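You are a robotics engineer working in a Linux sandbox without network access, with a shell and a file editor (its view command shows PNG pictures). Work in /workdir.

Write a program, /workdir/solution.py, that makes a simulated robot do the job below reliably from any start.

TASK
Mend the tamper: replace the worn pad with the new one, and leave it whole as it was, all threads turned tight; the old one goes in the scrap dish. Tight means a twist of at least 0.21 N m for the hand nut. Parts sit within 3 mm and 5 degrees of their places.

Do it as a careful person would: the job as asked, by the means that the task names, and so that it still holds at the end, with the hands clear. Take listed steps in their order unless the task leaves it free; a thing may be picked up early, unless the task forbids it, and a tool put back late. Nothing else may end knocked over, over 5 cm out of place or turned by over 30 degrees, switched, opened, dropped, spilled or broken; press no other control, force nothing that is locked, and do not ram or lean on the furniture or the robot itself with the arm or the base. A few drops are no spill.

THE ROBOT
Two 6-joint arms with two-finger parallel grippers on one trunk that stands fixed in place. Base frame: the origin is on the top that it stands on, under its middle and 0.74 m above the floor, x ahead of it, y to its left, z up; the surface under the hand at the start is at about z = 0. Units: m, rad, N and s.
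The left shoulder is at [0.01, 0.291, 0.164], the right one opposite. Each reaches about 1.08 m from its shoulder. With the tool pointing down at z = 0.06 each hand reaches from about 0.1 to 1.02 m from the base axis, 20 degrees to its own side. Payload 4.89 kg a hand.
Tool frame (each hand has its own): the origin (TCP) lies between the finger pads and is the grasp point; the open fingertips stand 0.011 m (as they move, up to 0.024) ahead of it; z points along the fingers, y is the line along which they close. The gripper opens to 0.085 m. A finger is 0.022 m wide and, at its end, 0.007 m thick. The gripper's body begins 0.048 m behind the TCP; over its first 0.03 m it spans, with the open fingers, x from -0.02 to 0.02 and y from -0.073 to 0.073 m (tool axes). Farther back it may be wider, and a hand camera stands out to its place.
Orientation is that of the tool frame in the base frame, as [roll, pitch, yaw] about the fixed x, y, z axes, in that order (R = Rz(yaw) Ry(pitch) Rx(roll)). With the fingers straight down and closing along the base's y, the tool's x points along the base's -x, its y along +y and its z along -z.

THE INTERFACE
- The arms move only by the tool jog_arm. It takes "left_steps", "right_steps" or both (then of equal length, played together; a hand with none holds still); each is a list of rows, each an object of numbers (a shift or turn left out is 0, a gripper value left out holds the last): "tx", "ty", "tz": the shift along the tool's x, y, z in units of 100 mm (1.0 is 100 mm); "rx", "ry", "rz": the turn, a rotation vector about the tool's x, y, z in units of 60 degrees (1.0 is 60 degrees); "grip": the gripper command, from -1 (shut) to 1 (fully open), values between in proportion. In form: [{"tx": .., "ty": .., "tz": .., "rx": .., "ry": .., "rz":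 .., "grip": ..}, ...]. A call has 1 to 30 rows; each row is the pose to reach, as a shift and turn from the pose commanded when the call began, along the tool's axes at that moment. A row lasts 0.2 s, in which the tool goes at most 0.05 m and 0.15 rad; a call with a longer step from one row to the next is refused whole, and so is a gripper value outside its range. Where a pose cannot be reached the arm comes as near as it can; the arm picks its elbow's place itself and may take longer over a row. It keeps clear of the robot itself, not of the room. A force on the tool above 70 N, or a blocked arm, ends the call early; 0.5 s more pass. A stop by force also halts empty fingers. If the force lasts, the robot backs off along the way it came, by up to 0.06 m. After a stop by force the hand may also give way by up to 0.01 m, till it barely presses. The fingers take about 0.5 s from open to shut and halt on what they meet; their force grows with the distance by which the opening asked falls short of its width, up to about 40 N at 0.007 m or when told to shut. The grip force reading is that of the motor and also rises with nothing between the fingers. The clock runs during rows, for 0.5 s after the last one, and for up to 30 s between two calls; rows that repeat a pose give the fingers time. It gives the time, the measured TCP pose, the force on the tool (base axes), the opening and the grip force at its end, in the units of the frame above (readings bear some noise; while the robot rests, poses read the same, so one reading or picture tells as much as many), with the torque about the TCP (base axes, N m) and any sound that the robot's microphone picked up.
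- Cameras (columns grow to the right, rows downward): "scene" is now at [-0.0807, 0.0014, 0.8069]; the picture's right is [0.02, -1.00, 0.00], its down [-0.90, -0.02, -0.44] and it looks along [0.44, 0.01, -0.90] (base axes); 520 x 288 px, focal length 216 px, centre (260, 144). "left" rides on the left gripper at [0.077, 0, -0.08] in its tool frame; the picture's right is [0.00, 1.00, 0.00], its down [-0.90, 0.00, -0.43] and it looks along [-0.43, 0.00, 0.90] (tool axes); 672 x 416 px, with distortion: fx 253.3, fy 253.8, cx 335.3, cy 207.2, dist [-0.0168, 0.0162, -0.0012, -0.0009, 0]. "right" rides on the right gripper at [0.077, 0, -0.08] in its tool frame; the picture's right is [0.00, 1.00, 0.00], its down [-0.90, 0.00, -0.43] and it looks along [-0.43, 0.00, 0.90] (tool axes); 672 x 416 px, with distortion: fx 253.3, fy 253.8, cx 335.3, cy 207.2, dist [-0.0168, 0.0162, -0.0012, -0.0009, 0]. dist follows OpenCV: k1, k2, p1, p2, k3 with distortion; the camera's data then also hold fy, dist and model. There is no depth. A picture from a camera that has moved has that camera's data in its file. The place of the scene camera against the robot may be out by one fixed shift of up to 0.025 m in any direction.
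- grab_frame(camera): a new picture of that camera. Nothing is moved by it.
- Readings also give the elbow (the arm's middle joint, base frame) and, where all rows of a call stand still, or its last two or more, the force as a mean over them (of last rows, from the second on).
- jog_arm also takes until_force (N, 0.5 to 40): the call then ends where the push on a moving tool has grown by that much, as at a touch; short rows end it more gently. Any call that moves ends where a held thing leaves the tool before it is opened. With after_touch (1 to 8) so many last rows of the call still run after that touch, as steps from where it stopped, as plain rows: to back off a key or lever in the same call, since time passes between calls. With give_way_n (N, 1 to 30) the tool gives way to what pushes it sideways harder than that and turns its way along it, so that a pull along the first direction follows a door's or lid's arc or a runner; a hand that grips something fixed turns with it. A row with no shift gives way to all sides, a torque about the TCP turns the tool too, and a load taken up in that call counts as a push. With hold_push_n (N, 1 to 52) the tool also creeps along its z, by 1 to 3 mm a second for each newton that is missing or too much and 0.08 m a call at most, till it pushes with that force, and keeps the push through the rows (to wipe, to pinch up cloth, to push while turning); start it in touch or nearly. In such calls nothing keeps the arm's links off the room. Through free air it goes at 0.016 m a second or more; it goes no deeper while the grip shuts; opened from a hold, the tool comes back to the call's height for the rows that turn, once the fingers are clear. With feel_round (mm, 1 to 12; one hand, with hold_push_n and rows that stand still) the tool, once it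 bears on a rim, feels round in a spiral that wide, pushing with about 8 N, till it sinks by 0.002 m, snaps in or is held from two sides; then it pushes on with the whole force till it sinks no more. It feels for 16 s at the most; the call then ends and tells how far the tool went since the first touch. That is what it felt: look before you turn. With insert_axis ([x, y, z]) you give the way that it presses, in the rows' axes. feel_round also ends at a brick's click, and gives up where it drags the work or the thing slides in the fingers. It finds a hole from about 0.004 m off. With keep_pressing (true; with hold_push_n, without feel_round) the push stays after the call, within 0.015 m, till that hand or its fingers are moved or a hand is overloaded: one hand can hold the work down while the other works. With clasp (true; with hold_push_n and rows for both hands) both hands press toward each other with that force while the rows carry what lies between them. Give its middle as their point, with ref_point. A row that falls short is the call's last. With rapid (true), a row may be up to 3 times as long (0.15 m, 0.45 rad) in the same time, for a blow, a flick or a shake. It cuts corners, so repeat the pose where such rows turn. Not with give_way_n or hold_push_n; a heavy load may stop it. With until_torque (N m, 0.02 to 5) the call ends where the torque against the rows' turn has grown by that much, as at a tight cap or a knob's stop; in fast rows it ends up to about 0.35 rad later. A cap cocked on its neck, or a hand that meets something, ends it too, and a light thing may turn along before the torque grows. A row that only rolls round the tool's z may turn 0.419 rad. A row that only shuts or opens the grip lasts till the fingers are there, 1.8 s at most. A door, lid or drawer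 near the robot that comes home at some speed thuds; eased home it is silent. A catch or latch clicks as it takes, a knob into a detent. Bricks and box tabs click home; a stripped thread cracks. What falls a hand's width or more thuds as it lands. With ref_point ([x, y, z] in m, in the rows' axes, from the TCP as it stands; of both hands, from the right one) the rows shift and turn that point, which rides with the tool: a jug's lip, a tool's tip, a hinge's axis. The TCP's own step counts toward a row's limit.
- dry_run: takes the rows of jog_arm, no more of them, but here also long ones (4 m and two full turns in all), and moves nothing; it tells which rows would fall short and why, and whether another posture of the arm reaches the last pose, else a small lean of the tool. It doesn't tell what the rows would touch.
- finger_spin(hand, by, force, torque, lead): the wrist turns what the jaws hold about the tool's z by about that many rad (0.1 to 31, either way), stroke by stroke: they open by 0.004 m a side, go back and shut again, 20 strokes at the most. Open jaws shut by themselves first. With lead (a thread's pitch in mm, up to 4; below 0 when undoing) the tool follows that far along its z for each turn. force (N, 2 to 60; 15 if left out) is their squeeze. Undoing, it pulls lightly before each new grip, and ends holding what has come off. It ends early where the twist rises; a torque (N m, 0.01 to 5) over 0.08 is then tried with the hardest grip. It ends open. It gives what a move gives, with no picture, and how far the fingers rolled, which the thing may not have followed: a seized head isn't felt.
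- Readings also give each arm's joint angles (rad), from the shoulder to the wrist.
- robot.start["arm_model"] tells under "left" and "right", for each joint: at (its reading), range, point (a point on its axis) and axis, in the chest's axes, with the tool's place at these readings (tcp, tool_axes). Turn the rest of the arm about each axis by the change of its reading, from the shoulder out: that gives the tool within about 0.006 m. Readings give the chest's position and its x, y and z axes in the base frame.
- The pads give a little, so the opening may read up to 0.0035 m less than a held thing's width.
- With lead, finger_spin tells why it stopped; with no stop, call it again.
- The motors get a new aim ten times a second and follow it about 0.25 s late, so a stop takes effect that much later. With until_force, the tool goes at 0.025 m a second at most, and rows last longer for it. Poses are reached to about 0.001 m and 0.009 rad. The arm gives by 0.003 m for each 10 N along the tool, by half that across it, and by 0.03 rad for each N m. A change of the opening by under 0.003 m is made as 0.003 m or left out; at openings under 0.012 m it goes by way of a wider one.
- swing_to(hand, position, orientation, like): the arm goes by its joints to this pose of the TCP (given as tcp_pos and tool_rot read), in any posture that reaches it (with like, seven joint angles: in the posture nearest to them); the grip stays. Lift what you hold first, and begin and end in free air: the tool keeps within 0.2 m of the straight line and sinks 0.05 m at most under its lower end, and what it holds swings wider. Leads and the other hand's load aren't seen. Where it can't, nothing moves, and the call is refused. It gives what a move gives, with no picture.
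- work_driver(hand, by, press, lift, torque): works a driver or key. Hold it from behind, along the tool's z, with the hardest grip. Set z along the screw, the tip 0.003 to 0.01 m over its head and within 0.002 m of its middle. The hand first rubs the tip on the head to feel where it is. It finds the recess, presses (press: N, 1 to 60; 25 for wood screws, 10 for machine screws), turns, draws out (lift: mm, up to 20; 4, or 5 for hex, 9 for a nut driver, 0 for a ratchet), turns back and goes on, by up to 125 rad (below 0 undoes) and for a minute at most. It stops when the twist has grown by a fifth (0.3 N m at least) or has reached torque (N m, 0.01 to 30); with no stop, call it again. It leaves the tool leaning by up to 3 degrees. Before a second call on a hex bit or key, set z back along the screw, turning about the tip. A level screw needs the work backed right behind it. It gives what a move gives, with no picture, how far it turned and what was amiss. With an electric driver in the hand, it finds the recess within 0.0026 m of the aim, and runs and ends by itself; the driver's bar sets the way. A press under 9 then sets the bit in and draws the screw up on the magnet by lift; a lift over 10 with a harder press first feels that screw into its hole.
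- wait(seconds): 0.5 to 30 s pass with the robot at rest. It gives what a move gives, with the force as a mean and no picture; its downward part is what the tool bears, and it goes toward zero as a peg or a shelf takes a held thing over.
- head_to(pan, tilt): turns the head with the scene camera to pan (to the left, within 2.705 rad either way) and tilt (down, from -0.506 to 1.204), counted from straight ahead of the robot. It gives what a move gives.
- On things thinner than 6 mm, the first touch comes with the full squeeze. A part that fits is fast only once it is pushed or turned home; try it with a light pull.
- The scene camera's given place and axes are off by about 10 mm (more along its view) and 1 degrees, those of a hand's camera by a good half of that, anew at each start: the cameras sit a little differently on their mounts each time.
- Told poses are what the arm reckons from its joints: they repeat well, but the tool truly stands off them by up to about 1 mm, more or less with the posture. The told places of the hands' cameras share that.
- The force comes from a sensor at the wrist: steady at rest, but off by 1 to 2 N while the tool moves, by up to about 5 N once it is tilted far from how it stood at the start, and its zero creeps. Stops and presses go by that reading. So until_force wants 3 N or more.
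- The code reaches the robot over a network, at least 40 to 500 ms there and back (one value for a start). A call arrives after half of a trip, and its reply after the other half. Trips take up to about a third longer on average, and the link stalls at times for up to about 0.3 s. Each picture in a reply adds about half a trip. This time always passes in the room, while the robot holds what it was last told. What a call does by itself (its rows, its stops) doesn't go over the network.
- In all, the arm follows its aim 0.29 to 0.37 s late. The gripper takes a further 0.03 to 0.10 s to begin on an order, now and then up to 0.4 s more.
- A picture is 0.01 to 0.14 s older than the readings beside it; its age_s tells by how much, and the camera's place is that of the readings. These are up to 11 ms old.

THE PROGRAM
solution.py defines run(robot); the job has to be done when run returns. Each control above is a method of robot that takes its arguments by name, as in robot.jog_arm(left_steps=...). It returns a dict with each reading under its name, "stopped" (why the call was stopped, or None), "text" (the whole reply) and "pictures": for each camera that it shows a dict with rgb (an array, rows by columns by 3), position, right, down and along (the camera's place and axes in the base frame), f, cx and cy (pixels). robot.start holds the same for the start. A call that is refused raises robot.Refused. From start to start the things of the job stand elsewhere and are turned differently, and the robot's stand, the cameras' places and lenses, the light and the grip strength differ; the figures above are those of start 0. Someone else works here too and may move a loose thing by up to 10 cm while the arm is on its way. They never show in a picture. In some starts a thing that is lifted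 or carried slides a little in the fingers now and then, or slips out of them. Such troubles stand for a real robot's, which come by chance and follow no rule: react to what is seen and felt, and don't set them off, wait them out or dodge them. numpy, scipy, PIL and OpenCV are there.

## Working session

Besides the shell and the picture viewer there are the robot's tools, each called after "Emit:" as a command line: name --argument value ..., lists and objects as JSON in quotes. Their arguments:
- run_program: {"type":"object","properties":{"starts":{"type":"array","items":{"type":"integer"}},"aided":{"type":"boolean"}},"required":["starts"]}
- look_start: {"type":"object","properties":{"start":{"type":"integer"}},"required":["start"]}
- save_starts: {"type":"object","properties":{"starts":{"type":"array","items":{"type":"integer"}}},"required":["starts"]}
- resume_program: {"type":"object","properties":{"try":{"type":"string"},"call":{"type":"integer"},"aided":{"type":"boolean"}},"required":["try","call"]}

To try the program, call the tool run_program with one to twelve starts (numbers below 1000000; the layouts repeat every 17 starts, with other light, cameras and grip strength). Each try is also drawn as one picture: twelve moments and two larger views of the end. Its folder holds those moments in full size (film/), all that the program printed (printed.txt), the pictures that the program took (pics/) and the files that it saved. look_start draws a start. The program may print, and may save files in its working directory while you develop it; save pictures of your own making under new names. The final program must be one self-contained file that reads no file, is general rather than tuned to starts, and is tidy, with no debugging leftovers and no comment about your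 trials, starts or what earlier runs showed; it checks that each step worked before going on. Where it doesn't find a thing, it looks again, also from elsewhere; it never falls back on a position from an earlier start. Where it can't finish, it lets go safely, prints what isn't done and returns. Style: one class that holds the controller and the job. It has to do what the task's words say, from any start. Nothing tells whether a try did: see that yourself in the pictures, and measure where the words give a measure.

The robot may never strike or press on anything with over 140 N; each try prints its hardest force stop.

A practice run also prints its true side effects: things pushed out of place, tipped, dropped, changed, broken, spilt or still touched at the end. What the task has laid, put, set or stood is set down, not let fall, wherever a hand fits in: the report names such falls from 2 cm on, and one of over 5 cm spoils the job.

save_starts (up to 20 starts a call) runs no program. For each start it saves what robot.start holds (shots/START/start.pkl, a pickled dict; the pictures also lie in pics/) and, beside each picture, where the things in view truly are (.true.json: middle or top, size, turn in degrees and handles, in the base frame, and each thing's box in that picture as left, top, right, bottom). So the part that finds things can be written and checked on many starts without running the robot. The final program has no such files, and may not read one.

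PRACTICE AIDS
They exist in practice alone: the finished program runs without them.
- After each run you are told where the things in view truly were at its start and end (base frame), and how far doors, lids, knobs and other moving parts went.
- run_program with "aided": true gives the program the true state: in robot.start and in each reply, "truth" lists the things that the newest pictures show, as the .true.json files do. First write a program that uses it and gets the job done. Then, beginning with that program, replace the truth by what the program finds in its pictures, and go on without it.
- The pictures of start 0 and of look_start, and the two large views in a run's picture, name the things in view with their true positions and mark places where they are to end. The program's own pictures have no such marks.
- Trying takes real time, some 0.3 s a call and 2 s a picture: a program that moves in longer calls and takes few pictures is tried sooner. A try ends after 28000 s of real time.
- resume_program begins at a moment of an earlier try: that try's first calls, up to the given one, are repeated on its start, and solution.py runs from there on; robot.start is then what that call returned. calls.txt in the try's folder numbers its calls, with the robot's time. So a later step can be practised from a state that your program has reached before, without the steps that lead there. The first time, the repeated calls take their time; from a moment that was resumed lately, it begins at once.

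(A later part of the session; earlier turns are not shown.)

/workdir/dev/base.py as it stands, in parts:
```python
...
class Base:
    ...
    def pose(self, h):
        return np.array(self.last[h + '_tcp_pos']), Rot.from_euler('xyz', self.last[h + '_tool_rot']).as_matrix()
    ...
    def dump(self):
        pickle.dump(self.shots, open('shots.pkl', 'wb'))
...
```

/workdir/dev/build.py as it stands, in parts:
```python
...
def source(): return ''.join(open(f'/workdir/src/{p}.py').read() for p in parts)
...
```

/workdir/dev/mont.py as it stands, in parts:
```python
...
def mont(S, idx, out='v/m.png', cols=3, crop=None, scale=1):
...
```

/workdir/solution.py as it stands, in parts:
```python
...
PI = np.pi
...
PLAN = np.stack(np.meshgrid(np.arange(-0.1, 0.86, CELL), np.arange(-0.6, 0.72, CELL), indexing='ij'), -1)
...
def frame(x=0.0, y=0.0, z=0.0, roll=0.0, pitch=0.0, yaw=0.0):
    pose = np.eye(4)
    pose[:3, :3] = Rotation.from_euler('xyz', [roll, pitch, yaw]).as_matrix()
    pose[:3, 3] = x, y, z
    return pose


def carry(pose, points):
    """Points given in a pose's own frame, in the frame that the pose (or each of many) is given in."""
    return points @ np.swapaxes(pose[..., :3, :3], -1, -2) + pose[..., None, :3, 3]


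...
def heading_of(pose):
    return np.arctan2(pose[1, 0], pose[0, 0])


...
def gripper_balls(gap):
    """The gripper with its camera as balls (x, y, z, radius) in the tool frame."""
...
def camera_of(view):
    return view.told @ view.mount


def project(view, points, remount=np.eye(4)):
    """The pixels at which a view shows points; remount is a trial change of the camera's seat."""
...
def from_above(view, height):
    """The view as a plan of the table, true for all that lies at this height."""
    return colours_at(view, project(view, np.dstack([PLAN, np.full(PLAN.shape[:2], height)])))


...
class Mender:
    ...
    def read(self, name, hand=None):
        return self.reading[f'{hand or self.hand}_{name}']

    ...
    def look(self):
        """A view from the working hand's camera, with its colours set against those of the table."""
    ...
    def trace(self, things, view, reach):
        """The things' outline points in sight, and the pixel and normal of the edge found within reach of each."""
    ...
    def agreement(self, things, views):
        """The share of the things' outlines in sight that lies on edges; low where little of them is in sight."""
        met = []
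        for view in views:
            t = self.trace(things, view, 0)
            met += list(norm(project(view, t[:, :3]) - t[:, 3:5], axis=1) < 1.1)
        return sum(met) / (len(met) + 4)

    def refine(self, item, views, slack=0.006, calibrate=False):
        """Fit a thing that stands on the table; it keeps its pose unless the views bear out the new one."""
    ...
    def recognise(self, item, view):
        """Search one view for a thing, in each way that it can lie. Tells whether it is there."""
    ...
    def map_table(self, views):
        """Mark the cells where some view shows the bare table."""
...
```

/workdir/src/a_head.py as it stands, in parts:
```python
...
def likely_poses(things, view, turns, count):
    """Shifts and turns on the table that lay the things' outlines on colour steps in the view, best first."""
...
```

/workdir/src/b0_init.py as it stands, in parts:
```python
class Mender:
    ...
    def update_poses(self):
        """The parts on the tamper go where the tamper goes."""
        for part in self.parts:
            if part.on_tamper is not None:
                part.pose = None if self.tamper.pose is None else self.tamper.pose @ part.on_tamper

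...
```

```bash
cd /workdir && cat src/e_job.py; cat dev/build.py dev/vt.py dev/layouts.py dev/base.py dev/mont.py
```

```text
    # Handling parts

    def lifted(self, part, pose, on_tamper):
        """The tool pose that holds a part clear above where it is gripped or set down with this pose."""
        if on_tamper:
            return raised(pose, to=STUD_TOP + 0.018 + part.pinch + PINCH)
        return raised(pose, 0.06)

    def reach_for(self, part, options):
        """Go above a part by one of the options, measure where it is, and lower the open fingers round it.

        Gives the option's further poses. The options are a function, since the part may turn out to have moved.
        """
        base = part if part.on_tamper is None else self.tamper
        for _ in range(TRIES):
            poses = self.approach((hand, raised(pose, to=LOOK_HEIGHT), [pose, *more]) for hand, pose, more in options())
            if poses is None:
                raise RuntimeError(f'no way to grip the {part.name}')
            grip = inv(part.pose) @ poses[0]
            self.set_gap(part.width + PLAY)
            views = [self.look()]
            if self.refine(base, views) >= GOOD_FIT:
                self.move(self.lifted(part, part.pose @ grip, base is self.tamper))
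                views.insert(0, self.look())
                if self.refine(base, views[:1]) >= GOOD_FIT:
                    break
            self.find(base, views[:1])
        else:
            raise RuntimeError(f'the {part.name} could not be measured')
        self.refine(base, views, 0.002)
        pose = part.pose @ grip
        self.settle(self.lifted(part, pose, base is self.tamper))
        if self.rise(pose[2, 3] - self.tool()[2, 3], 0.01, until_force=8):
            raise RuntimeError(f'the fingers met something on their way to the {part.name}')
        self.grasp = inv(grip)
        self.grasp[[X, Z], 3] += (inv(self.tool()) @ pose)[[X, Z], 3]
        return poses[1:]

    def clasp(self, part):
        self.set_gap(0)
        if abs(self.read('finger_gap') - part.width) > 0.003:
            raise RuntimeError(f'the fingers did not close on the {part.name}')

    def lift(self, part):
        """Take the gripped part straight up and off whatever it is on."""
        height = self.lifted(part, self.tool(), part.on_tamper is not None)[2, 3]
        self.held, part.on_tamper = part, None
        if self.rise(height - self.tool()[2, 3], 0.01, until_force=25):
            raise RuntimeError(f'the {part.name} sticks')

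    def let_go(self, on_tamper=False):
        """Open the fingers and draw them up, clear of the part."""
        part, self.held = self.held, None
        self.set_gap(part.width + PLAY)
        self.rise(self.lifted(part, self.tool(), on_tamper)[2, 3] - self.tool()[2, 3])

    def pick(self, part, target):
        """Pick a part up so that it can be put on the target; failing that, so that it can be laid on the table."""
        def options():
            gap = part.width + PLAY
            grips = self.ranked([(cost, hand, pose, []) for cost, pose in self.grips(part) for hand in SIDE], gap, part)
            for aim in (target, None):
                places = np.array([pose for _, pose in self.places(part, aim)]).reshape(-1, 4, 4)
                for hand, pose, more in grips:
                    if len(places) and self.clearance(hand, places @ inv(part.pose) @ pose, gap, part).max() > 0.001:
                        yield hand, pose, more

        self.reach_for(part, options)
        self.clasp(part)
        self.lift(part)

    def has_slid(self, view):
        """Whether the view shows the held part well off its place in the fingers; if so, the new place is kept."""
        part = self.held
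        part.pose = view.tool @ self.grasp
        quality = self.fit([part], [view], 0.01, (X, Y, Z, PITCH, YAW), view.tool @ frame(z=PINCH))
        seen = inv(view.tool) @ part.pose
        corners = carry(part.solids[0].pose, part.solids[0].corners)
        moved = (carry(seen, corners) - carry(self.grasp, corners))[:, [X, Z] if part.round else [Z]]
        slid = quality > 0.4 and norm(moved, axis=1).max() > (0.006 if part.round else 0.012)
        if slid:
            self.grasp = seen
        part.pose = view.tool @ self.grasp
        return slid

    def carry_to(self, target):
        """Carry the held part above its place on the target, if any, and give the tool poses for setting it there."""
        part = self.held
        for _ in range(TRIES):
            options = [(cost, self.hand, pose @ inv(self.grasp), []) for cost, pose in self.places(part, target)]
            if target is self.tamper and part.name == 'hand nut':
                plumb = [pose for _, _, pose, _ in options if pose[2, 2] < -0.999]
                options = self.strokes(self.hand, plumb[0], 1) if plumb else []
            aside = [0.0] if part.round or target is None else [0.06, -0.06]
            poses = self.approach(
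                (hand, self.lifted(part, pose, target is self.tamper) @ frame(y=shift),
                 [self.lifted(part, pose, target is self.tamper), pose, *more])
                for hand, pose, more in self.ranked(options, part.width + PLAY) for shift in aside)
            if poses is None:
                raise RuntimeError(f'no way to set the {part.name} down')
            view = self.look()
            if self.has_slid(view):
                if target is self.tamper:
                    raise RuntimeError(f'the {part.name} slid in the fingers')
                continue
            if target is None:
                return poses
            before = target.pose
            if self.refine(target, [view]) >= GOOD_FIT:
                return [target.pose @ inv(before) @ pose for pose in poses]
            self.find(target, [view])
        raise RuntimeError(f'the place for the {part.name} could not be measured')

    def lay_down(self, target=None):
        """Set the held part down in the dish or on the table."""
        part = self.held
        above, pose = self.carry_to(target)
        self.move(raised(pose, 0.02))
        for depth in (0.003, 0.007, 0.012):
            if self.rise(pose[2, 3] - depth - self.tool()[2, 3], 0.003, until_force=6):
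                break
        if self.tool()[2, 3] - pose[2, 3] > 0.008:
            self.move(above)
            self.bare[norm(PLAN - part.pose[:2, 3], axis=2) < 0.03] = False
            raise RuntimeError(f'the {part.name} met something on its way down')
        place = pose @ self.grasp
        self.let_go()
        part.pose = place

    def press_home(self, height):
        """Lower the held part till the tool is down at this height, feeling for the way where the part catches."""
        for _ in range(5):
            while self.tool()[2, 3] > height + 0.0012:
                way = max(height - 0.002 - self.tool()[2, 3], -0.056)
                if self.rise(way, 0.002, until_force=5) or way > -0.056:
                    break
            caught = self.tool()[2, 3]
            if caught < height + 0.002:
                return
            self.jog([{}] * 3, hold_push_n=10, feel_round=4, insert_axis=list(map(float, -self.tool()[2, :3])))
            if self.tool()[2, 3] > caught - 0.0015:
                break
        raise RuntimeError(f'the {self.held.name} does not go home')

    def put_on(self):
        """Put the held part in its place on the tamper; a nut is screwed on and tightened."""
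        part = self.held
        above, pose, *stroke = self.carry_to(self.tamper)
        self.settle(above)
        if stroke:
            self.press_home(pose[2, 3] + 0.009)
            self.screw_on(part, pose[2, 3], 0.38 * len(stroke))
        else:
            self.press_home(pose[2, 3])
            self.let_go(True)
        part.on_tamper = part.home
        self.update_poses()

    # Threads

    def holds_fast(self):
        """Whether the gripped nut resists a light pull."""
        slack = self.push()
        self.rise(0.002)
        pull = slack - self.push()
        self.rise(-0.002)
        return pull > 2.5

    def regrip(self, nut, back):
        """Open the fingers, roll the wrist back and grip the nut again."""
        self.held = None
        self.set_gap(nut.width + 0.01)
        self.roll(back)
        self.clasp(nut)

    def unscrew(self, nut):
        """Undo a nut stroke by stroke and lift it off its stud."""
        def options():
            pose = next(self.grips(nut))[1]
            return self.ranked([stroke for hand in SIDE for stroke in self.strokes(hand, pose, -1)], nut.width + PLAY, nut)

        stroke = 0.38 * len(self.reach_for(nut, options))
        self.clasp(nut)
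        for _ in range(int(90 / stroke)):
            self.roll(-stroke, THREAD_PITCH)
            nut.on_tamper = raised(nut.on_tamper, stroke / (2 * PI) * THREAD_PITCH)
            self.update_poses()
            if not self.holds_fast():
                return self.lift(nut)
            self.regrip(nut, stroke)
        raise RuntimeError('the hand nut does not come off')

    def screw_on(self, nut, height, stroke):
        """Run the held nut down its thread till the tool is at this height, tighten it and let go."""
        def wrist():
            return self.arm(self.hand, self.tool()[None]).roll[0]

        first = wrist()
        for _ in range(int(70 / stroke)):
            snug = self.roll(stroke, THREAD_PITCH, until_torque=SNUG)
            nut.on_tamper = raised(nut.home, max(self.tool()[2, 3] - height, 0))
            self.regrip(nut, first - wrist() - 0.001)
            if snug or self.tool()[2, 3] < height - 0.003:
                break
        if abs(self.tool()[2, 3] - height) > 0.003:
            raise RuntimeError('the hand nut did not run down its thread')
        for _ in range(4):
            if self.roll(1.1, THREAD_PITCH, 0.04, until_torque=TIGHT):
                self.held = nut
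                return self.let_go(True)
            self.regrip(nut, first - wrist())
        raise RuntimeError('the hand nut does not get tight')

    # The job

    def calibrate(self, overview):
        """Find how the working hand's camera really sits, from views of the tamper in many poses."""
        views = [overview]
        for along, height in ((0.0, 0.3), (0.06, 0.19), (-0.06, 0.19)):
            x, y, _ = carry(self.tamper.pose, np.array([[along, 0, 0]]))[0]
            poses = np.array([tool_pose(x, y, height, heading_of(self.tamper.pose) + turn) for turn in TURNS[::3]])
            rolls = self.arm(self.hand, np.array([self.tool(), *poses])).roll
            for pose in poses[np.argsort(rolls[1:] * -np.sign(rolls[0]))]:
                if self.approach([(self.hand, pose, [])]) is not None:
                    views.append(self.look())
            self.refine(self.tamper, views, 0.025 if along == 0 else 0.01, calibrate=True)
        if len(views) < 6 or self.refine(self.tamper, views, 0.003, calibrate=True) < GOOD_FIT:
            raise RuntimeError(f'the {self.hand} camera could not be calibrated')

    def survey(self):
        """Park the arms, calibrate both cameras and find the things of the job."""
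        for self.hand in SIDE:
            self.park()
        views = []
        for hand, station in zip(SIDE, STATIONS):
            self.approach([(hand, tool_pose(*station, 0.38, PI, 0.45), [])])
            views.append(self.look())
            for item in (self.tamper, self.leaflet):
                if item.pose is None:
                    self.find(item, views)
            self.calibrate(views[-1])
        self.refine(self.leaflet, views, 0.02)
        for item in (self.dish, self.new_pad):
            self.find(item, views)
        self.map_table(views)
        for bar in (self.top_bar, self.guide_bar):
            for _, pose in self.spots(bar, bar.pose)[:1]:
                self.reserved[bar.name] = Record(solids=bar.solids, pose=pose)

    def worn_pad(self):
        """Tell the worn pad, which is brown, from the others."""
        for view in self.overviews(self.tamper.pose):
            browns = []
            for pad in self.pads:
                points = carry(pad.pose, drum(0.03, 0.0187, 0.0187).corners + 0.0187 * UP)
                colours = colours_at(view, project(view, points)[None])[0][self.in_sight(view, points)]
                browns.append(np.median(colours @ (1, 0, -1) / colours.sum(1)) if len(colours) > 20 else 0)
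            if sum(brown > 0.2 for brown in browns) == 1:
                worn = self.pads[np.argmax(browns)]
                worn.name, worn.solids[0].colour = 'worn pad', YELLOW
                return worn
        raise RuntimeError('the worn pad cannot be told from the others')

    def recover(self):
        """After a setback: get clear of the work, and lay down what the hand still holds."""
        if not self.held:
            self.set_gap(min(self.read('finger_gap') + 0.015, 0.06))
        self.rise(max(0.17 - self.tool()[2, 3], 0.01), 0.01, until_force=30)
        if self.held:
            self.lay_down()

    def bring(self, part, target):
        """Bring a part onto the tamper, into the dish or (with no target) onto the table, through any setbacks."""
        for attempt in range(TRIES):
            try:
                if attempt:
                    self.recover()
                if part.name == 'hand nut' and part.on_tamper is not None:
                    self.unscrew(part)
                else:
                    self.pick(part, target)
                return self.put_on() if target is self.tamper else self.lay_down(target)
            except (RuntimeError, self.robot.Refused) as setback:
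                reason = setback
        raise RuntimeError(reason)

    def mend(self):
        stack = [*self.nuts, self.top_bar, *self.spacers, self.guide_bar]
        todo = ['take the tamper apart', 'put the worn pad in the scrap dish', 'fit the new pad', 'build the tamper up']
        try:
            self.survey()
            for part in stack:
                self.bring(part, None)
            todo.pop(0)
            worn = self.worn_pad()
            self.bring(worn, self.dish)
            todo.pop(0)
            self.new_pad.home = worn.home
            self.bring(self.new_pad, self.tamper)
            todo.pop(0)
            for part in reversed(stack):
                self.bring(part, self.tamper)
            print('The tamper is mended.')
        except (RuntimeError, self.robot.Refused) as reason:
            print(f'Stopped: {reason}. Not done: {", ".join(todo)}.')
        self.withdraw()

    def withdraw(self):
        """Let go of everything and take the hand out of the way."""
        try:
            if self.held or self.tool()[2, 3] < 0.14:
                self.recover()
            self.park()
        except (RuntimeError, self.robot.Refused) as reason:
            print(f'The hand could not be drawn back: {reason}.')


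def run(robot):
    Mender(robot).mend()
import sys
parts=['a_head','b0_init','b_vision','c_plan','d_move','e_job']
def source(): return ''.join(open(f'/workdir/src/{p}.py').read() for p in parts)
if __name__=='__main__':
    s=source()
    for extra in sys.argv[1:]: s+='\n\n'+open(f'/workdir/dev/{extra}.py').read()
    compile(s,'solution.py','exec'); open('/workdir/solution.py','w').write(s); print(len(source().split('\n')),'lines')
"""offline vision test bench"""
import sys,pickle,time,numpy as np,cv2
from PIL import Image
src=open('/workdir/src/a_head.py').read()+'''
class V:
    def __init__(self,k=0):
        self.k=k
        self.grey={}; self.mount={h:np.eye(4) for h in SIDE}; self.camera_to_tool={}; self.things=[]; self.robot=self
    def known(self): return [t for t in self.things if t.pose is not None]
    def read(self,k): return self.s['read'][self.hand+'_'+k]
    def grab_frame(self,camera): return dict(pictures={camera:self.s})
    def view(self,s):
        self.s=s; self.hand=s['cam']
        if self.hand not in self.camera_to_tool:
            st=pickle.load(open('/workdir/shots/%d/start.pkl'%self.k,'rb')); self.camera_to_tool[self.hand]=inv(self.camera_pose(st['pictures'][self.hand]))@frame(*st[self.hand+'_tcp_pos'],*st[self.hand+'_tool_rot'])
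        return self.look()
'''+open('/workdir/src/b_vision.py').read()
exec(src)
def truthpose(t,z=None): return frame(t['centre'][0],t['centre'][1],t['foot_top_z'][0] if z is None else z,yaw=np.radians(t['yaw']))
def draw(v,V_,things,balls=False,k=2):
    im=np.ascontiguousarray(cv2.resize((v.rgb*115).clip(0,255).astype(np.uint8),None,fx=k,fy=k,interpolation=cv2.INTER_CUBIC))
    t=V_.trace(things,v,0); p=project(v,t[:,:3]); ok=norm(p-t[:,3:5],axis=1)<1.1
    for q,o in zip(p,ok): cv2.circle(im,tuple(np.rint(((q+.5)*k-.5)*16).astype(int)),12,(0,255,0) if o else (255,0,255),-1,cv2.LINE_AA,4)
    if balls:
        B=gripper_balls(v.gap)
        for b in B[B[:,0]<.04]:
            c=carry(v.tool,b[None,:3])[0]; d=c-camera_of(v)[:3,3]; e1=np.cross(d,[.3,.5,.8]); e1/=norm(e1); e2=np.cross(d,e1); e2/=norm(e2)
            r=b[3]/np.sqrt(max(1-(b[3]/norm(d))**2,.05)); a=np.linspace(0,2*PI,40)[:,None]
            q=project(v,c+r*(np.cos(a)*e1+np.sin(a)*e2)); q=q[np.isfinite(q).all(1)].clip(-3000,3000)
            if len(q): cv2.polylines(im,[np.rint(q*k).astype(np.int32)],False,(0,255,255),1)
    return im[::-1,::-1]
def sheet(ims,cols,out='/workdir/v/m.png',scale=1):
    h,w=max(i.shape[0] for i in ims),max(i.shape[1] for i in ims); W=np.zeros((h*((len(ims)+cols-1)//cols),w*cols,3),np.uint8)
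    for n,i in enumerate(ims): W[n//cols*h:n//cols*h+i.shape[0],n%cols*w:n%cols*w+i.shape[1]]=i
    if scale!=1: W=cv2.resize(W,None,fx=scale,fy=scale,interpolation=cv2.INTER_AREA)
    Image.fromarray(W).save(out)
def assembly(V_,pose):
    P=plate_model(); P.pose=pose; T=[P]
    for m,x,z in [(nut_model,u,.102) for u in STUDS]+[(top_bar_model,0,.088),(guide_bar_model,0,.052)]+[(spacer_model,u,.064) for u in STUDS]+[(lambda:pad_model('pad',LIGHT),u,.015) for u in SEATS]:
        t=m(); t.home=frame(x,0,z); t.pose=pose@t.home; T.append(t)
    V_.things=T; return T
import json,glob,pickle,numpy as np
def layout(k):
    T=[]
    src=[json.load(open(f))['things'] for f in glob.glob(f'/workdir/shots/{k}/pics/*.true.json')]
    for f in glob.glob(f'/workdir/runs/009_start{k}/shots.pkl'):
        src+= [s['truth'] for s in pickle.load(open(f,'rb'))[:11] if s['truth']]
    for things in src:
        for t in things:
            if 'centre' in t and not any(o['name']==t['name'] and np.linalg.norm(np.subtract(o['centre'],t['centre']))<.012 for o in T): T.append(t)
    return T
if __name__=='__main__':
    from scipy.spatial.transform import Rotation as Rot
    L={}
    for k in range(17):
        T=layout(k); g=lambda n:[t for t in T if t['name']==n]
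        f=lambda ts:' '.join('(%.3f,%.3f,%d)'%(*t['centre'][:2],t['yaw']) for t in ts)
        new=[t for t in g('pad') if t['centre'][2]<.04]
        print(k,'T',f(g('setting plate')),'pad',f(new),'dish',f([t for t in T if 'dish' in t['name']]),'leaf',f(g('tamper leaflet')), sorted({t['name'] for t in T}-{'setting plate','pad','worn pad','hand nut','top bar','guide bar','tamper leaflet','spacer','scrap dish'}))
        L[k]=T
    pickle.dump(L,open('/workdir/dev/layouts.pkl','wb'))
    for k in range(17):
        s=pickle.load(open(f'/workdir/shots/{k}/start.pkl','rb'))
        o=[]
        for h in('left','right'):
            p=s['pictures'][h]; R=Rot.from_euler('xyz',s[h+'_tool_rot']).as_matrix()
            o.append('%s %s f%.0f'%(np.round(R.T@(np.array(p['position'])-s[h+'_tcp_pos']),3),np.round(R.T@p['along'],2),p['f']))
        print(k,*o,np.round(s['pictures']['scene']['position'],2))
import pickle, time
import numpy as np
from scipy.spatial.transform import Rotation as Rot
Z = np.array([0, 0, 1.0]); MM = 0.001; DEG = np.pi / 360

def down(yaw, lean=0.0):
    c, s = np.cos(yaw), np.sin(yaw)
    R = np.array([[c, s, 0], [s, -c, 0], [0, 0, -1.0]])
    return R @ Rot.from_rotvec([0, lean, 0]).as_matrix()
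def wrap(a): return (a + np.pi) % (2 * np.pi) - np.pi

class Base:
    def __init__(self, robot):
        self.robot = robot
        self.last = robot.start
        self.shots = []
        self.out = open('log.txt', 'w'); self.n = 0
    def log(self, *a): print(*a, file=self.out, flush=True)
    def pose(self, h):
        return np.array(self.last[h + '_tcp_pos']), Rot.from_euler('xyz', self.last[h + '_tool_rot']).as_matrix()
    def call(self, name, **kw):
        r = getattr(self.robot, name)(**kw); self.n += 1
        if 'left_tcp_pos' in r:
            self.last = r
        return r
    def show(self, h, tag):
        r = self.last
        self.log(self.n, r['time_s'], tag, r[h + '_tcp_pos'], r[h + '_tool_rot'], 'F', r[h + '_wrist_force'], 'T', r[h + '_ft_torque'], r[h + '_finger_gap'], r[h + '_finger_force'], r['stopped'] or '')
    def jog(self, h, rows, tag='jog', **kw):
        r = self.call('jog_arm', **{h + '_steps': [{k: float(v) for k, v in w.items()} for w in rows]}, **kw)
        if tag: self.show(h, tag)
        return r
    def rows(self, h, p, R, step=0.04, turn=0.13):
        p0, _ = self.pose(h)
        e0 = np.round(np.array(self.last[h + '_tool_rot']) / DEG) * DEG
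        R0 = Rot.from_euler('xyz', e0).as_matrix()
        R = R0 if R is None else Rot.from_euler('xyz', np.round(Rot.from_matrix(R).as_euler('xyz') / DEG) * DEG).as_matrix()
        d = R0.T @ (np.round((np.asarray(p) - p0) / MM) * MM)
        w = Rot.from_matrix(R0.T @ R).as_rotvec()
        n = int(np.ceil(max(np.linalg.norm(d) / step, np.linalg.norm(w) / turn) - 1e-6))
        return [dict(zip(('tx', 'ty', 'tz', 'rx', 'ry', 'rz'), np.r_[d * 10, w / (np.pi / 3)] * i / n)) for i in range(1, n + 1)]
    def go(self, h, p, R=None, step=0.04, fix=0, **kw):
        while True:
            rows = self.rows(h, p, R, step=step)
            if not rows: return self.last
            r = self.jog(h, rows[:30], 'go %s' % np.round(p, 4), **kw)
            if r['stopped']: return r
            if len(rows) <= 30:
                if fix == 0: return r
                fix -= 1
    def grip(self, h, gap):
        return self.jog(h, [dict(grip=np.clip(gap / 0.085 * 2 - 1, -1, 1))], 'grip %.3f' % gap)
    def shot(self, cam, tag=''):
        r = self.call('grab_frame', camera=cam)
        s = dict(r['pictures'][cam]); s['tag'] = tag; s['cam'] = cam
        s['read'] = {k: v for k, v in self.last.items() if k not in ('pictures',)}
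        s['truth'] = r.get('truth')
        self.shots.append(s)
        self.log(self.n, 'shot', len(self.shots) - 1, tag)
        return s
    def truth(self, s, *names):
        self.log('   ', [(t['name'], t['centre'], t['yaw'], t['tilt']) for t in s['truth'] if t['name'] in names and 'centre' in t])
    def dump(self):
        pickle.dump(self.shots, open('shots.pkl', 'wb'))
    def roll(self, h, a, dz=0.0, grip=None, per=0.415, tag='roll', **kw):
        n = int(np.ceil(abs(a) / per))
        rows = ([dict(grip=grip / 0.085 * 2 - 1)] if grip is not None else []) + [dict(rz=a * i / n / (np.pi / 3), tz=-dz * 10 * i / n) for i in range(1, n + 1)]
        return self.jog(h, rows, tag, **kw)

c = np.array([0.2671, 0.0284, 0]); yaw = np.radians(-119.8)
u = np.array([np.cos(yaw), np.sin(yaw), 0]); v = np.array([-u[1], u[0], 0])
across = np.arctan2(-v[1], -v[0])
import sys, pickle
from PIL import Image, ImageDraw
def mont(S, idx, out='v/m.png', cols=3, crop=None, scale=1):
    if isinstance(S, str): S = pickle.load(open(S, 'rb'))
    ims=[]
    for i in idx:
        s=S[i]; im=Image.fromarray(s['rgb'])
        if im.width>600: im=im.rotate(180)
        if crop: im=im.crop(crop)
        if scale!=1: im=im.resize((int(im.width*scale),int(im.height*scale)),Image.LANCZOS)
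        ImageDraw.Draw(im).text((3,3),'%d %s'%(i,s.get('tag','')),fill=(0,255,0))
        ims.append(im)
    w,h=max(i.width for i in ims),max(i.height for i in ims)
    W=Image.new('RGB',(w*min(cols,len(ims)),h*((len(ims)+cols-1)//cols)))
    for i,im in enumerate(ims): W.paste(im,((i%cols)*w,(i//cols)*h))
    W.save(out)
```

View /workdir/start0/pics/000_left.png

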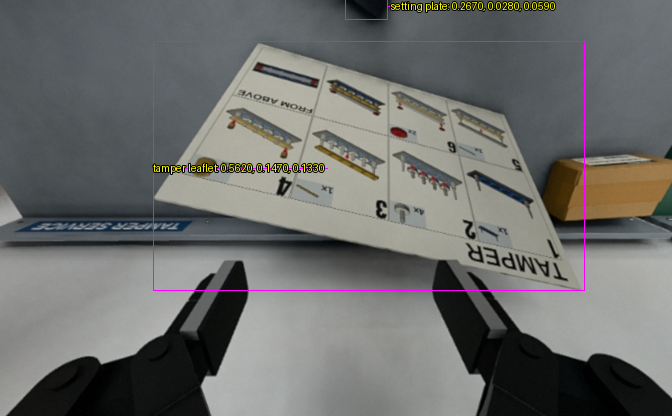

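```bash
cd /workdir && python3 -c "
import pickle,sys
sys.path.insert(0,'dev')
from mont import mont
S=pickle.load(open('runs/009_start3/shots.pkl','rb'))
print([(i,s['tag'],s['cam']) for i,s in enumerate(S)])
S8=pickle.load(open('runs/008_start0/shots.pkl','rb'))
print([(i,s['tag']) for i,s in enumerate(S8)])
print(S[0].keys()); print(S[0]['truth'][:2])
mont([S[0],S[1],S[9],S8[40]],range(4),cols=2)
st=pickle.load(open('shots/0/start.pkl','rb')); print(st.keys()); print(st['arm_model']['left'])
"
```

```text
[(0, 'parked', 'scene'), (1, 'overview', 'right'), (2, 'cal', 'right'), (3, 'cal', 'right'), (4, 'cal', 'right'), (5, 'cal', 'right'), (6, 'cal', 'right'), (7, 'cal', 'right'), (8, 'cal', 'right'), (9, 'cal', 'right'), (10, 'overview', 'left'), (11, 'cal', 'left'), (12, 'cal', 'left'), (13, 'cal', 'left'), (14, 'cal', 'left'), (15, 'cal', 'left'), (16, 'cal', 'left'), (17, 'cal', 'left'), (18, 'cal', 'left')]
[(0, 'stud topbar'), (1, 'stud topbar'), (2, 'pre top bar'), (3, 'grip top bar'), (4, 'lift top bar'), (5, 'laid top bar'), (6, 'stud spacer'), (7, 'pre spacer'), (8, 'grip spacer'), (9, 'lift spacer'), (10, 'laid spacer'), (11, 'stud spacer'), (12, 'pre spacer'), (13, 'grip spacer'), (14, 'lift spacer'), (15, 'laid spacer'), (16, 'stud guide'), (17, 'stud guide'), (18, 'pre guide bar'), (19, 'grip guide bar'), (20, 'lift guide bar'), (21, 'laid guide bar'), (22, 'bare'), (23, 'bare'), (24, 'bare'), (25, 'overview'), (26, 'overview'), (27, 'overview'), (28, 'worn'), (29, 'pre worn pad'), (30, 'grip worn pad'), (31, 'lift worn pad'), (32, 'laid worn pad'), (33, 'empty seat'), (34, 'far pad'), (35, 'pre pad'), (36, 'grip pad'), (37, 'lift pad'), (38, 'hover pad'), (39, 'fitted pad'), (40, 'new pad'), (41, 'guide on table'), (42, 'pre guide bar'), (43, 'grip guide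 bar'), (44, 'lift guide bar'), (45, 'hover guide bar'), (46, 'hover guide bar'), (47, 'fitted guide bar'), (48, 'spacer on table'), (49, 'spacer on table'), (50, 'pre spacer'), (51, 'grip spacer'), (52, 'lift spacer'), (53, 'hover spacer'), (54, 'hover spacer'), (55, 'fitted spacer'), (56, 'spacer on table'), (57, 'spacer on table'), (58, 'pre spacer'), (59, 'grip spacer'), (60, 'lift spacer'), (61, 'hover spacer'), (62, 'hover spacer'), (63, 'fitted spacer'), (64, 'top on table'), (65, 'top on table'), (66, 'pre top bar'), (67, 'grip top bar'), (68, 'lift top bar'), (69, 'hover top bar'), (70, 'hover top bar'), (71, 'fitted top bar'), (72, 'nut on table'), (73, 'pre hand nut'), (74, 'grip hand nut'), (75, 'lift hand nut'), (76, 'hover nut'), (77, 'nut on stud'), (78, 'nut'), (79, 'nut'), (80, 'nut'), (81, 'nut snug'), (82, 'nut tight'), (83, 'nut on table'), (84, 'pre hand nut'), (85, 'grip hand nut'), (86, 'lift hand nut'), (87, 'hover nut'), (88, 'nut on stud'), (89, 'nut'), (90, 'nut'), (91, 'nut'), (92, 'nut snug'), (93, 'nut tight')]
dict_keys(['position', 'right', 'down', 'along', 'f', 'cx', 'cy', 'age_s', 'rgb', 'tag', 'cam', 'read', 'truth'])
[{'name': 'setting plate', 'centre': [0.406, 0.088, 0.059], 'size': [0.32, 0.09, 0.118], 'yaw': -91.0, 'tilt': 0, 'foot_top_z': [0.0, 0.118]}, {'name': 'pad', 'centre': [0.408, 0.172, 0.046], 'size': [0.044, 0.044, 0.061], 'yaw': -91.0, 'tilt': 0, 'foot_top_z': [0.015, 0.076]}]
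dict_keys(['stopped', 'text', 'time_s', 'left_tcp_pos', 'left_tool_rot', 'left_wrist_force', 'left_ft_torque', 'left_finger_gap', 'left_finger_force', 'left_joint angles', 'left_elbow', 'right_tcp_pos', 'right_tool_rot', 'right_wrist_force', 'right_ft_torque', 'right_finger_gap', 'right_finger_force', 'right_joint angles', 'right_elbow', 'chest position', 'chest axes', 'head pan, tilt', 'pictures', 'arm_model'])
{'at': [0.36809, 0.21869, 0.00017, 1.23168, 1.45229, 1.57027, 0.36861], 'range': [[-2.96706, 2.96706], [-1.65806, 1.95477], [0.0, 0.0], [0.03491, 2.86234], [-1.15192, 4.76475], [-2.96706, 2.96706], [-3.05433, 3.05433]], 'point': [[0.06, 0.42, 0.0], [0.0103, 0.2912, 0.0], [0.0103, 0.2912, 0.0], [0.1435, 0.3803, 0.4149], [0.5066, 0.2403, 0.462], [0.4609, 0.1218, 0.462], [0.5543, 0.0857, 0.3622]], 'axis': [[0.0, 0.0, -1.0], [0.3599, 0.933, 0.0], [0.0, 0.0, 0.0], [0.3599, 0.933, 0.0], [-0.3599, -0.933, 0.0], [0.933, -0.3599, 0.0019], [-0.0016, 0.0012, 1.0]], 'slides': [False, False, False, False, False, False, False], 'tcp': [0.5546, 0.0855, 0.2202], 'tool_axes': [[-1.0, -0.0006, -0.0016], [-0.0006, 1.0, -0.0012], [0.0016, -0.0012, -1.0]]}
```

View /workdir/v/m.png

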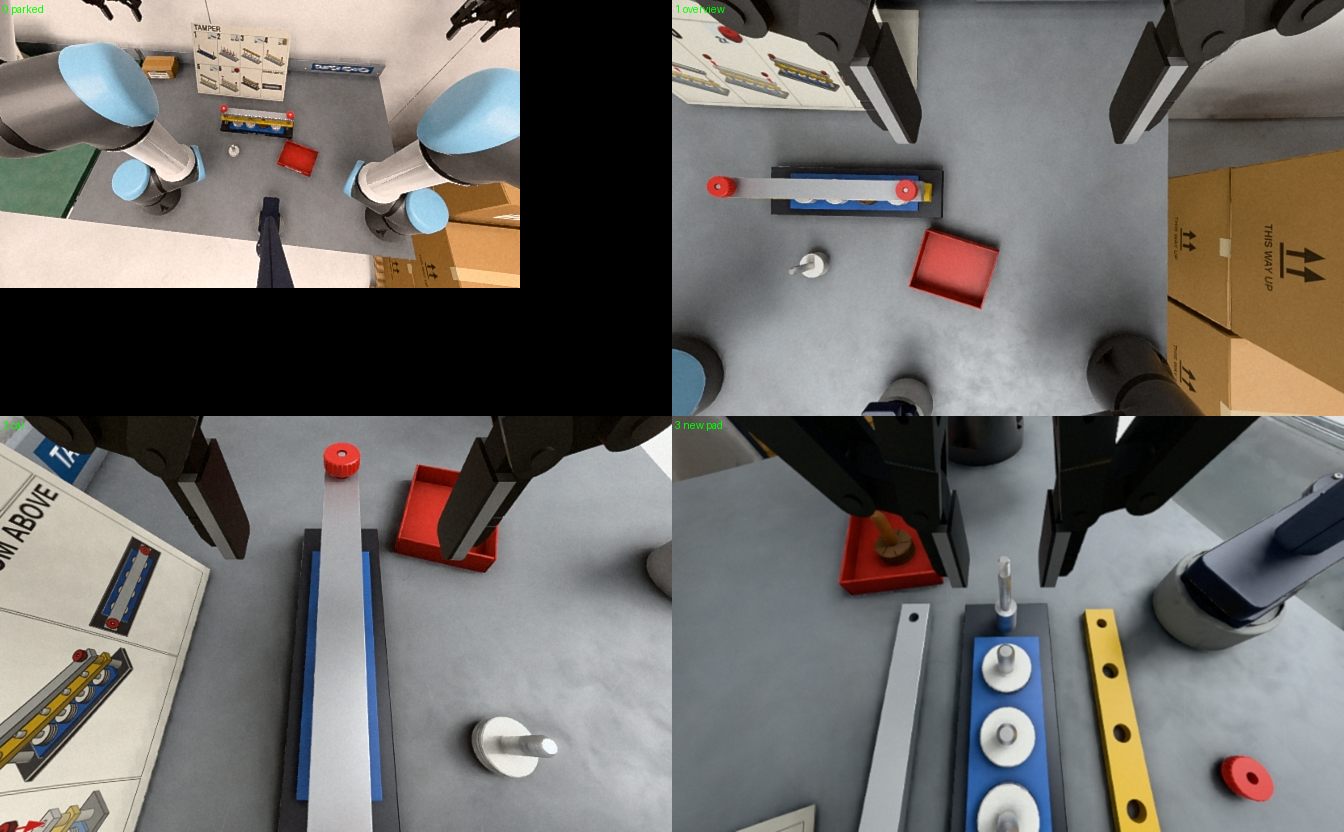

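```bash
cd /workdir && cat > dev/vt.py <<'EOF'
"""offline vision test bench on real pictures, with the full source"""
import sys,pickle,time,numpy as np,cv2
sys.path.insert(0,'/workdir/dev')
from PIL import Image
import build
exec(compile(build.source(),'solution.py','exec'))
class Stub:
    class Refused(Exception): pass
    def __init__(self,k): self.start=pickle.load(open('/workdir/shots/%d/start.pkl'%(k%17),'rb'))
    def grab_frame(self,camera): return dict(pictures={camera:self.s})
class V(Mender):
    def __init__(self,k=0): super().__init__(Stub(k))
    def view(self,s):
        self.robot.s=s; self.hand=s['cam']; self.reading=s['read']
        return self.look()
def truthpose(t,z=None): return frame(t['centre'][0],t['centre'][1],t['foot_top_z'][0] if z is None else z,yaw=np.radians(t['yaw']))
def draw(v,V_,things,balls=False,k=2):
    im=np.ascontiguousarray(cv2.resize((v.rgb*115).clip(0,255).astype(np.uint8),None,fx=k,fy=k,interpolation=cv2.INTER_CUBIC))
    t=V_.trace([x for x in things if x.pose is not None],v,0); p=project(v,t[:,:3]); ok=norm(p-t[:,3:5],axis=1)<1.1
    for q,o in zip(p,ok): cv2.circle(im,tuple(np.rint(((q+.5)*k-.5)*16).astype(int)),12,(0,255,0) if o else (255,0,255),-1,cv2.LINE_AA,4)
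    if balls:
        B=gripper_balls(v.gap)
        for b in B[B[:,0]<.04]:
            c=carry(v.tool,b[None,:3])[0]; d=c-camera_of(v)[:3,3]; e1=np.cross(d,[.3,.5,.8]); e1/=norm(e1); e2=np.cross(d,e1); e2/=norm(e2)
            r=b[3]/np.sqrt(max(1-(b[3]/norm(d))**2,.05)); a=np.linspace(0,2*PI,40)[:,None]
            q=project(v,c+r*(np.cos(a)*e1+np.sin(a)*e2)); q=q[np.isfinite(q).all(1)].clip(-3000,3000)
            if len(q): cv2.polylines(im,[np.rint(q*k).astype(np.int32)],False,(0,255,255),1)
    return im[::-1,::-1]
def sheet(ims,cols,out='/workdir/v/m.png',scale=1):
    h,w=max(i.shape[0] for i in ims),max(i.shape[1] for i in ims); W=np.zeros((h*((len(ims)+cols-1)//cols),w*cols,3),np.uint8)
    for n,i in enumerate(ims): W[n//cols*h:n//cols*h+i.shape[0],n%cols*w:n%cols*w+i.shape[1]]=i
    if scale!=1: W=cv2.resize(W,None,fx=scale,fy=scale,interpolation=cv2.INTER_AREA)
    Image.fromarray(W).save(out)
EOF
cat > dev/t7.py <<'EOF'
exec(open('/workdir/dev/vt.py').read())
L=pickle.load(open('/workdir/dev/layouts.pkl','rb'))
maps=[]
for k in (1,2,3,5,6,7,8,9,10,12,13,15):
    S=pickle.load(open(f'/workdir/runs/009_start{k}/shots.pkl','rb')); v=V(k)
    ov=[]; out=[k]
    def err(item,name):
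        if item.pose is None: return 'NONE'
        ts=[t for t in L[k] if t['name']==name and (name!='pad' or t['centre'][2]<.04)]
        if not ts: return '?'
        t=ts[0]; return '%.0f/%.1f'%(1000*norm(item.pose[:2,3]-t['centre'][:2]), 0 if item.round else (np.degrees(heading_of(item.pose))-t['yaw']+90)%180-90)
    for hand in ('left','right'):
        vs=[v.view(s) for s in S if s['cam']==hand and s['tag'] in('overview','cal')]
        if not vs: continue
        ov.append(vs[0])
        for item,name in ((v.tamper,'setting plate'),(v.leaflet,'tamper leaflet')):
            if item.pose is None:
                t0=time.time(); r=v.recognise(item,vs[0]); out.append(f'{item.name} {r} {err(item,name)} {time.time()-t0:.1f}s')
        if v.tamper.pose is None: continue
        v.refine(v.tamper,vs[:5],.025,calibrate=True); v.refine(v.tamper,vs,.01,calibrate=True); q=v.refine(v.tamper,vs,.003,calibrate=True)
        out.append('q%.2f %s'%(q,err(v.tamper,'setting plate')))
    if v.leaflet.pose is not None: out.append('leaf q%.2f %s'%(v.refine(v.leaflet,ov,.02),err(v.leaflet,'tamper leaflet')))
    for item,name in ((v.dish,'scrap dish'),(v.new_pad,'pad')):
        for o in ov:
            t0=time.time(); r=v.recognise(item,o); out.append(f'{item.name} {r} {err(item,name) if r else ""} q{v.agreement([item],[o]) if r else 0:.2f}')
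    print(*out,sep=' | ',flush=True)
    v.map_table(ov)
    im=np.nan_to_num(from_above(ov[0],0)); im2=np.nan_to_num(from_above(ov[-1],0)); im=np.where(PLAN[...,1:]>0,im,im2)
    im=(im*115).clip(0,255).astype(np.uint8); im[v.bare]=im[v.bare]//2+np.array([0,90,0],np.uint8); maps.append(im[::-1,::-1])
sheet(maps,4)
EOF
time python3 dev/t7.py
```

```text
1 | tamper False NONE 1.2s | leaflet False NONE 0.4s | tamper True 6/0.9 1.1s | leaflet True 10/0.3 0.4s | q0.82 0/0.4 | leaf q0.63 3/-0.3 | scrap dish False  q0.00 | scrap dish True 1/-0.2 q0.97 | new pad True 4/0.0 q0.90 | new pad False  q0.00
2 | tamper False NONE 1.0s | leaflet False NONE 0.3s | tamper False NONE 1.1s | leaflet False NONE 0.4s | scrap dish True 11/0.6 q0.76 | scrap dish True 10/0.1 q0.76 | new pad True 14/0.0 q0.61 | new pad True 23/0.0 q0.77
3 | tamper True 4/-0.2 1.0s | leaflet True 29/0.5 0.4s | q0.79 1/-0.0 | q0.82 1/-0.2 | leaf q0.88 28/-0.1 | scrap dish True 1/-0.2 q0.95 | scrap dish True 1/-0.1 q0.83 | new pad True 1/0.0 q0.90 | new pad False  q0.00
5 | tamper True 13/0.9 1.0s | leaflet False NONE 0.4s | q0.79 1/0.1 | leaflet False NONE 0.4s | q0.80 1/0.3 | scrap dish True 1/0.0 q0.93 | scrap dish True 1/0.1 q0.96 | new pad True 1/0.0 q0.79 | new pad False  q0.00
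6 | tamper True 17/-1.2 1.0s | leaflet False NONE 0.4s | q0.85 3/-1.2 | leaflet False NONE 0.4s | q0.86 3/-1.4 | scrap dish True 1/0.0 q0.75 | scrap dish True 0/0.0 q0.96 | new pad False  q0.00 | new pad False  q0.00
7 | tamper True 6/0.1 1.1s | leaflet False NONE 0.4s | q0.84 1/-0.3 | leaflet False NONE 0.5s | q0.82 1/-0.4 | scrap dish True 2/0.2 q0.94 | scrap dish True 1/0.2 q0.97 | new pad False  q0.00 | new pad False  q0.00
8 | tamper False NONE 1.2s | leaflet False NONE 0.4s | tamper True 7/0.0 1.1s | leaflet False NONE 0.4s | q0.91 1/-0.4 | scrap dish False  q0.00 | scrap dish True 2/-0.2 q0.87 | new pad False  q0.00 | new pad False  q0.00
9 | tamper True 11/0.4 1.1s | leaflet False NONE 0.4s | q0.88 1/0.3 | leaflet False NONE 0.4s | q0.94 2/0.1 | scrap dish True 2/-0.6 q0.94 | scrap dish True 4/-0.7 q0.97 | new pad True 3/0.0 q0.72 | new pad False  q0.00
10 | tamper True 3/-0.0 1.1s | leaflet True 75/0.5 0.4s | q0.81 1/-0.1 | q0.82 1/-0.2 | leaf q0.82 75/0.3 | scrap dish True 2/0.1 q0.93 | scrap dish True 2/0.0 q0.94 | new pad False  q0.00 | new pad False  q0.00
12 | tamper True 5/-0.2 1.1s | leaflet True 33/0.7 0.4s | q0.82 1/-0.4 | q0.84 2/-0.5 | leaf q0.91 13/0.2 | scrap dish True 0/0.3 q0.80 | scrap dish True 1/-0.2 q0.77 | new pad False  q0.00 | new pad False  q0.00
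13 | tamper True 2/-0.9 1.2s | leaflet False NONE 0.5s | q0.85 1/-0.6 | leaflet False NONE 0.5s | q0.79 1/-0.4 | scrap dish True 2/0.0 q0.96 | scrap dish True 2/-0.1 q0.87 | new pad True 1/0.0 q0.61 | new pad True 4/0.0 q0.61
15 | tamper True 9/-0.8 1.1s | leaflet False NONE 0.4s | q0.92 0/-0.4 | leaflet False NONE 0.5s | q0.86 1/-0.8 | scrap dish True 2/0.1 q0.93 | scrap dish True 2/-0.5 q0.80 | new pad True 1/0.0 q0.63 | new pad False  q0.00
real	1m36.776s
user	2m6.972s
sys	0m0.465s
```

View /workdir/v/m.png

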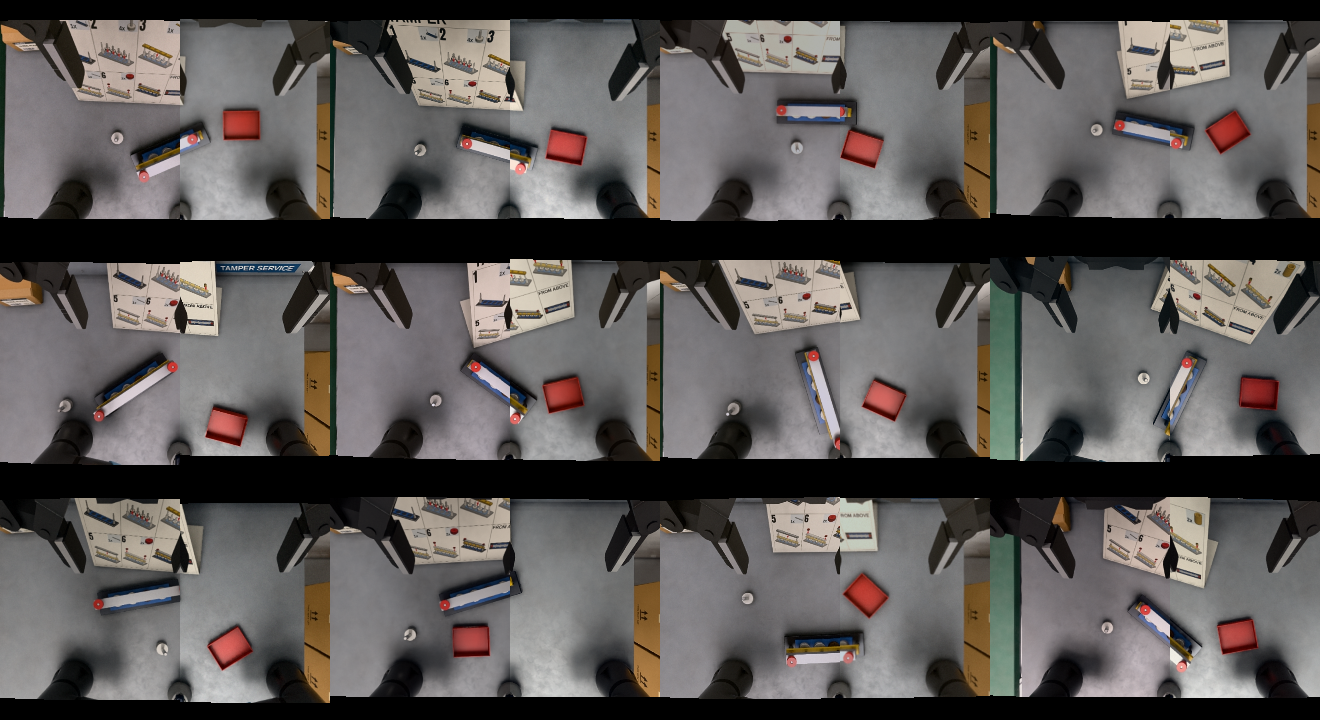

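```bash
cd /workdir && cat > dev/cal_cache.py <<'EOF'
exec(open('/workdir/dev/vt.py').read())
L=pickle.load(open('/workdir/dev/layouts.pkl','rb'))
C={}
for k in (1,2,3,5,6,7,8,9,10,12,13,15):
    S=pickle.load(open(f'/workdir/runs/009_start{k}/shots.pkl','rb')); v=V(k)
    t=[t for t in L[k] if t['name']=='setting plate'][0]; v.tamper.pose=truthpose(t,0); v.update_poses()
    for hand in ('left','right'):
        vs=[v.view(s) for s in S if s['cam']==hand and s['tag'] in('overview','cal')]
        v.refine(v.tamper,vs[:5],.025,calibrate=True); v.refine(v.tamper,vs,.01,calibrate=True); q=v.refine(v.tamper,vs,.003,calibrate=True)
        print(k,hand,round(q,2),np.round(v.mount[hand][:3,3],4))
    C[k]=dict(mount=v.mount,tamper=v.tamper.pose)
pickle.dump(C,open('/workdir/dev/cal.pkl','wb'))
EOF
python3 dev/cal_cache.py
cat > dev/t8.py <<'EOF'
exec(open('/workdir/dev/vt.py').read())
L=pickle.load(open('/workdir/dev/layouts.pkl','rb')); C=pickle.load(open('/workdir/dev/cal.pkl','rb'))
ims=[]
for k in (1,2,3,5,6,7,8,9,10,12,13,15):
    S=pickle.load(open(f'/workdir/runs/009_start{k}/shots.pkl','rb')); v=V(k); v.mount=C[k]['mount']; v.tamper.pose=C[k]['tamper']; v.update_poses()
    t=[t for t in L[k] if t['name']=='pad' and t['centre'][2]<.04][0]
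    for s in S:
        if s['tag']!='overview': continue
        o=v.view(s); it=v.new_pad; it.pose=np.eye(4)
        c=[norm(p[:2,3]-t['centre'][:2]) for p in likely_poses([it],o,[0.],8)]
        it.pose=truthpose(t); q=v.refine(it,[o],.012)
        print(k,s['cam'],np.round(np.array(c)*1000),round(q,2))
        im=draw(o,v,[it],k=3)[::-1,::-1]; p=(project(o,it.pose[None,:3,3])[0]*3).astype(int).clip(80,[672*3-80,416*3-80]); ims.append(im[p[1]-80:p[1]+80,p[0]-80:p[0]+80])
sheet(ims,8)
EOF
python3 dev/t8.py
```

```text
1 left 0.83 [ 0.0043 -0.0016  0.0133]
1 right 0.82 [ 0.0009  0.001  -0.0032]
2 left 0.82 [-0.0003  0.0004  0.006 ]
2 right 0.84 [0.0028 0.009  0.0078]
3 left 0.79 [-0.0009 -0.0011 -0.0022]
3 right 0.82 [ 0.0023 -0.0049  0.0034]
5 left 0.79 [-0.0099 -0.0038  0.007 ]
5 right 0.8 [-0.001  -0.0042  0.0027]
6 left 0.85 [ 0.0014 -0.0072 -0.0036]
6 right 0.86 [0.0062 0.001  0.0119]
7 left 0.84 [-0.0018 -0.0043  0.0059]
7 right 0.82 [-0.0049 -0.0077 -0.0021]
8 left 0.91 [-0.0002 -0.0003  0.0137]
8 right 0.91 [-0.0016 -0.0051  0.0106]
9 left 0.88 [-0.0031 -0.0037 -0.0146]
9 right 0.94 [0.0072 0.0016 0.0101]
10 left 0.81 [-0.0014 -0.0014 -0.0058]
10 right 0.82 [ 0.0039 -0.0026  0.0002]
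12 left 0.82 [ 0.0002 -0.0004 -0.0005]
12 right 0.84 [ 0.0006 -0.0023  0.0042]
13 left 0.85 [ 0.0029  0.0001 -0.0041]
13 right 0.79 [-0.0053  0.0001 -0.0007]
15 left 0.92 [ 0.0003  0.0052 -0.0012]
15 right 0.86 [ 0.0032 -0.0028 -0.0002]
1 right [  5. 817. 328. 306. 375. 272. 129. 280.] 0.67
1 left [  2. 355. 182. 422. 574. 480. 518. 303.] 0.86
2 right [  8. 363. 117. 901. 406. 909. 420. 514.] 0.77
2 left [  4. 569. 217. 463. 472. 388. 292. 511.] 0.53
3 right [  3. 367. 315. 747. 292. 337. 482. 363.] 0.69
3 left [  3. 292. 371. 334. 618. 268. 338. 401.] 0.9
5 right [339. 350. 387. 467. 281. 282. 315. 822.] 0.5
5 left [  1. 442. 693. 403. 397. 358. 127. 420.] 0.81
6 right [ 379.  367.  554.   99.  582. 1096.  295.  968.] 0.0
6 left [  5. 516. 134. 163. 557. 478. 401. 752.] 0.49
7 right [  9. 551. 207. 290. 143. 628. 449. 464.] 0.69
7 left [  6. 608. 350. 541. 558. 210. 377. 392.] 0.58
8 right [296. 267. 524. 319. 276. 343. 541. 573.] 0.6
8 left [564. 430.   4. 691. 388. 517. 475. 698.] 0.57
9 right [  1. 310. 337. 730. 213. 753. 170. 398.] 0.53
9 left [  4. 288. 299. 241. 258. 158. 139. 629.] 0.72
10 right [340.   2. 200. 413. 225. 228. 324. 338.] 0.51
10 left [340.   8. 491. 333. 420. 563. 321. 419.] 0.56
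12 right [417. 595. 481. 364. 307. 151. 442. 402.] 0.61
12 left [  8. 468. 372. 432. 317. 383. 216. 459.] 0.58
13 right [288.  11. 274. 333. 425. 433. 255. 283.] 0.61
13 left [  2. 551. 504. 513. 316. 403. 233. 442.] 0.59
15 right [  6.  94. 295. 385. 109. 301. 130. 810.] 0.67
15 left [  4. 467. 303. 503. 461. 338. 417. 179.] 0.63
```

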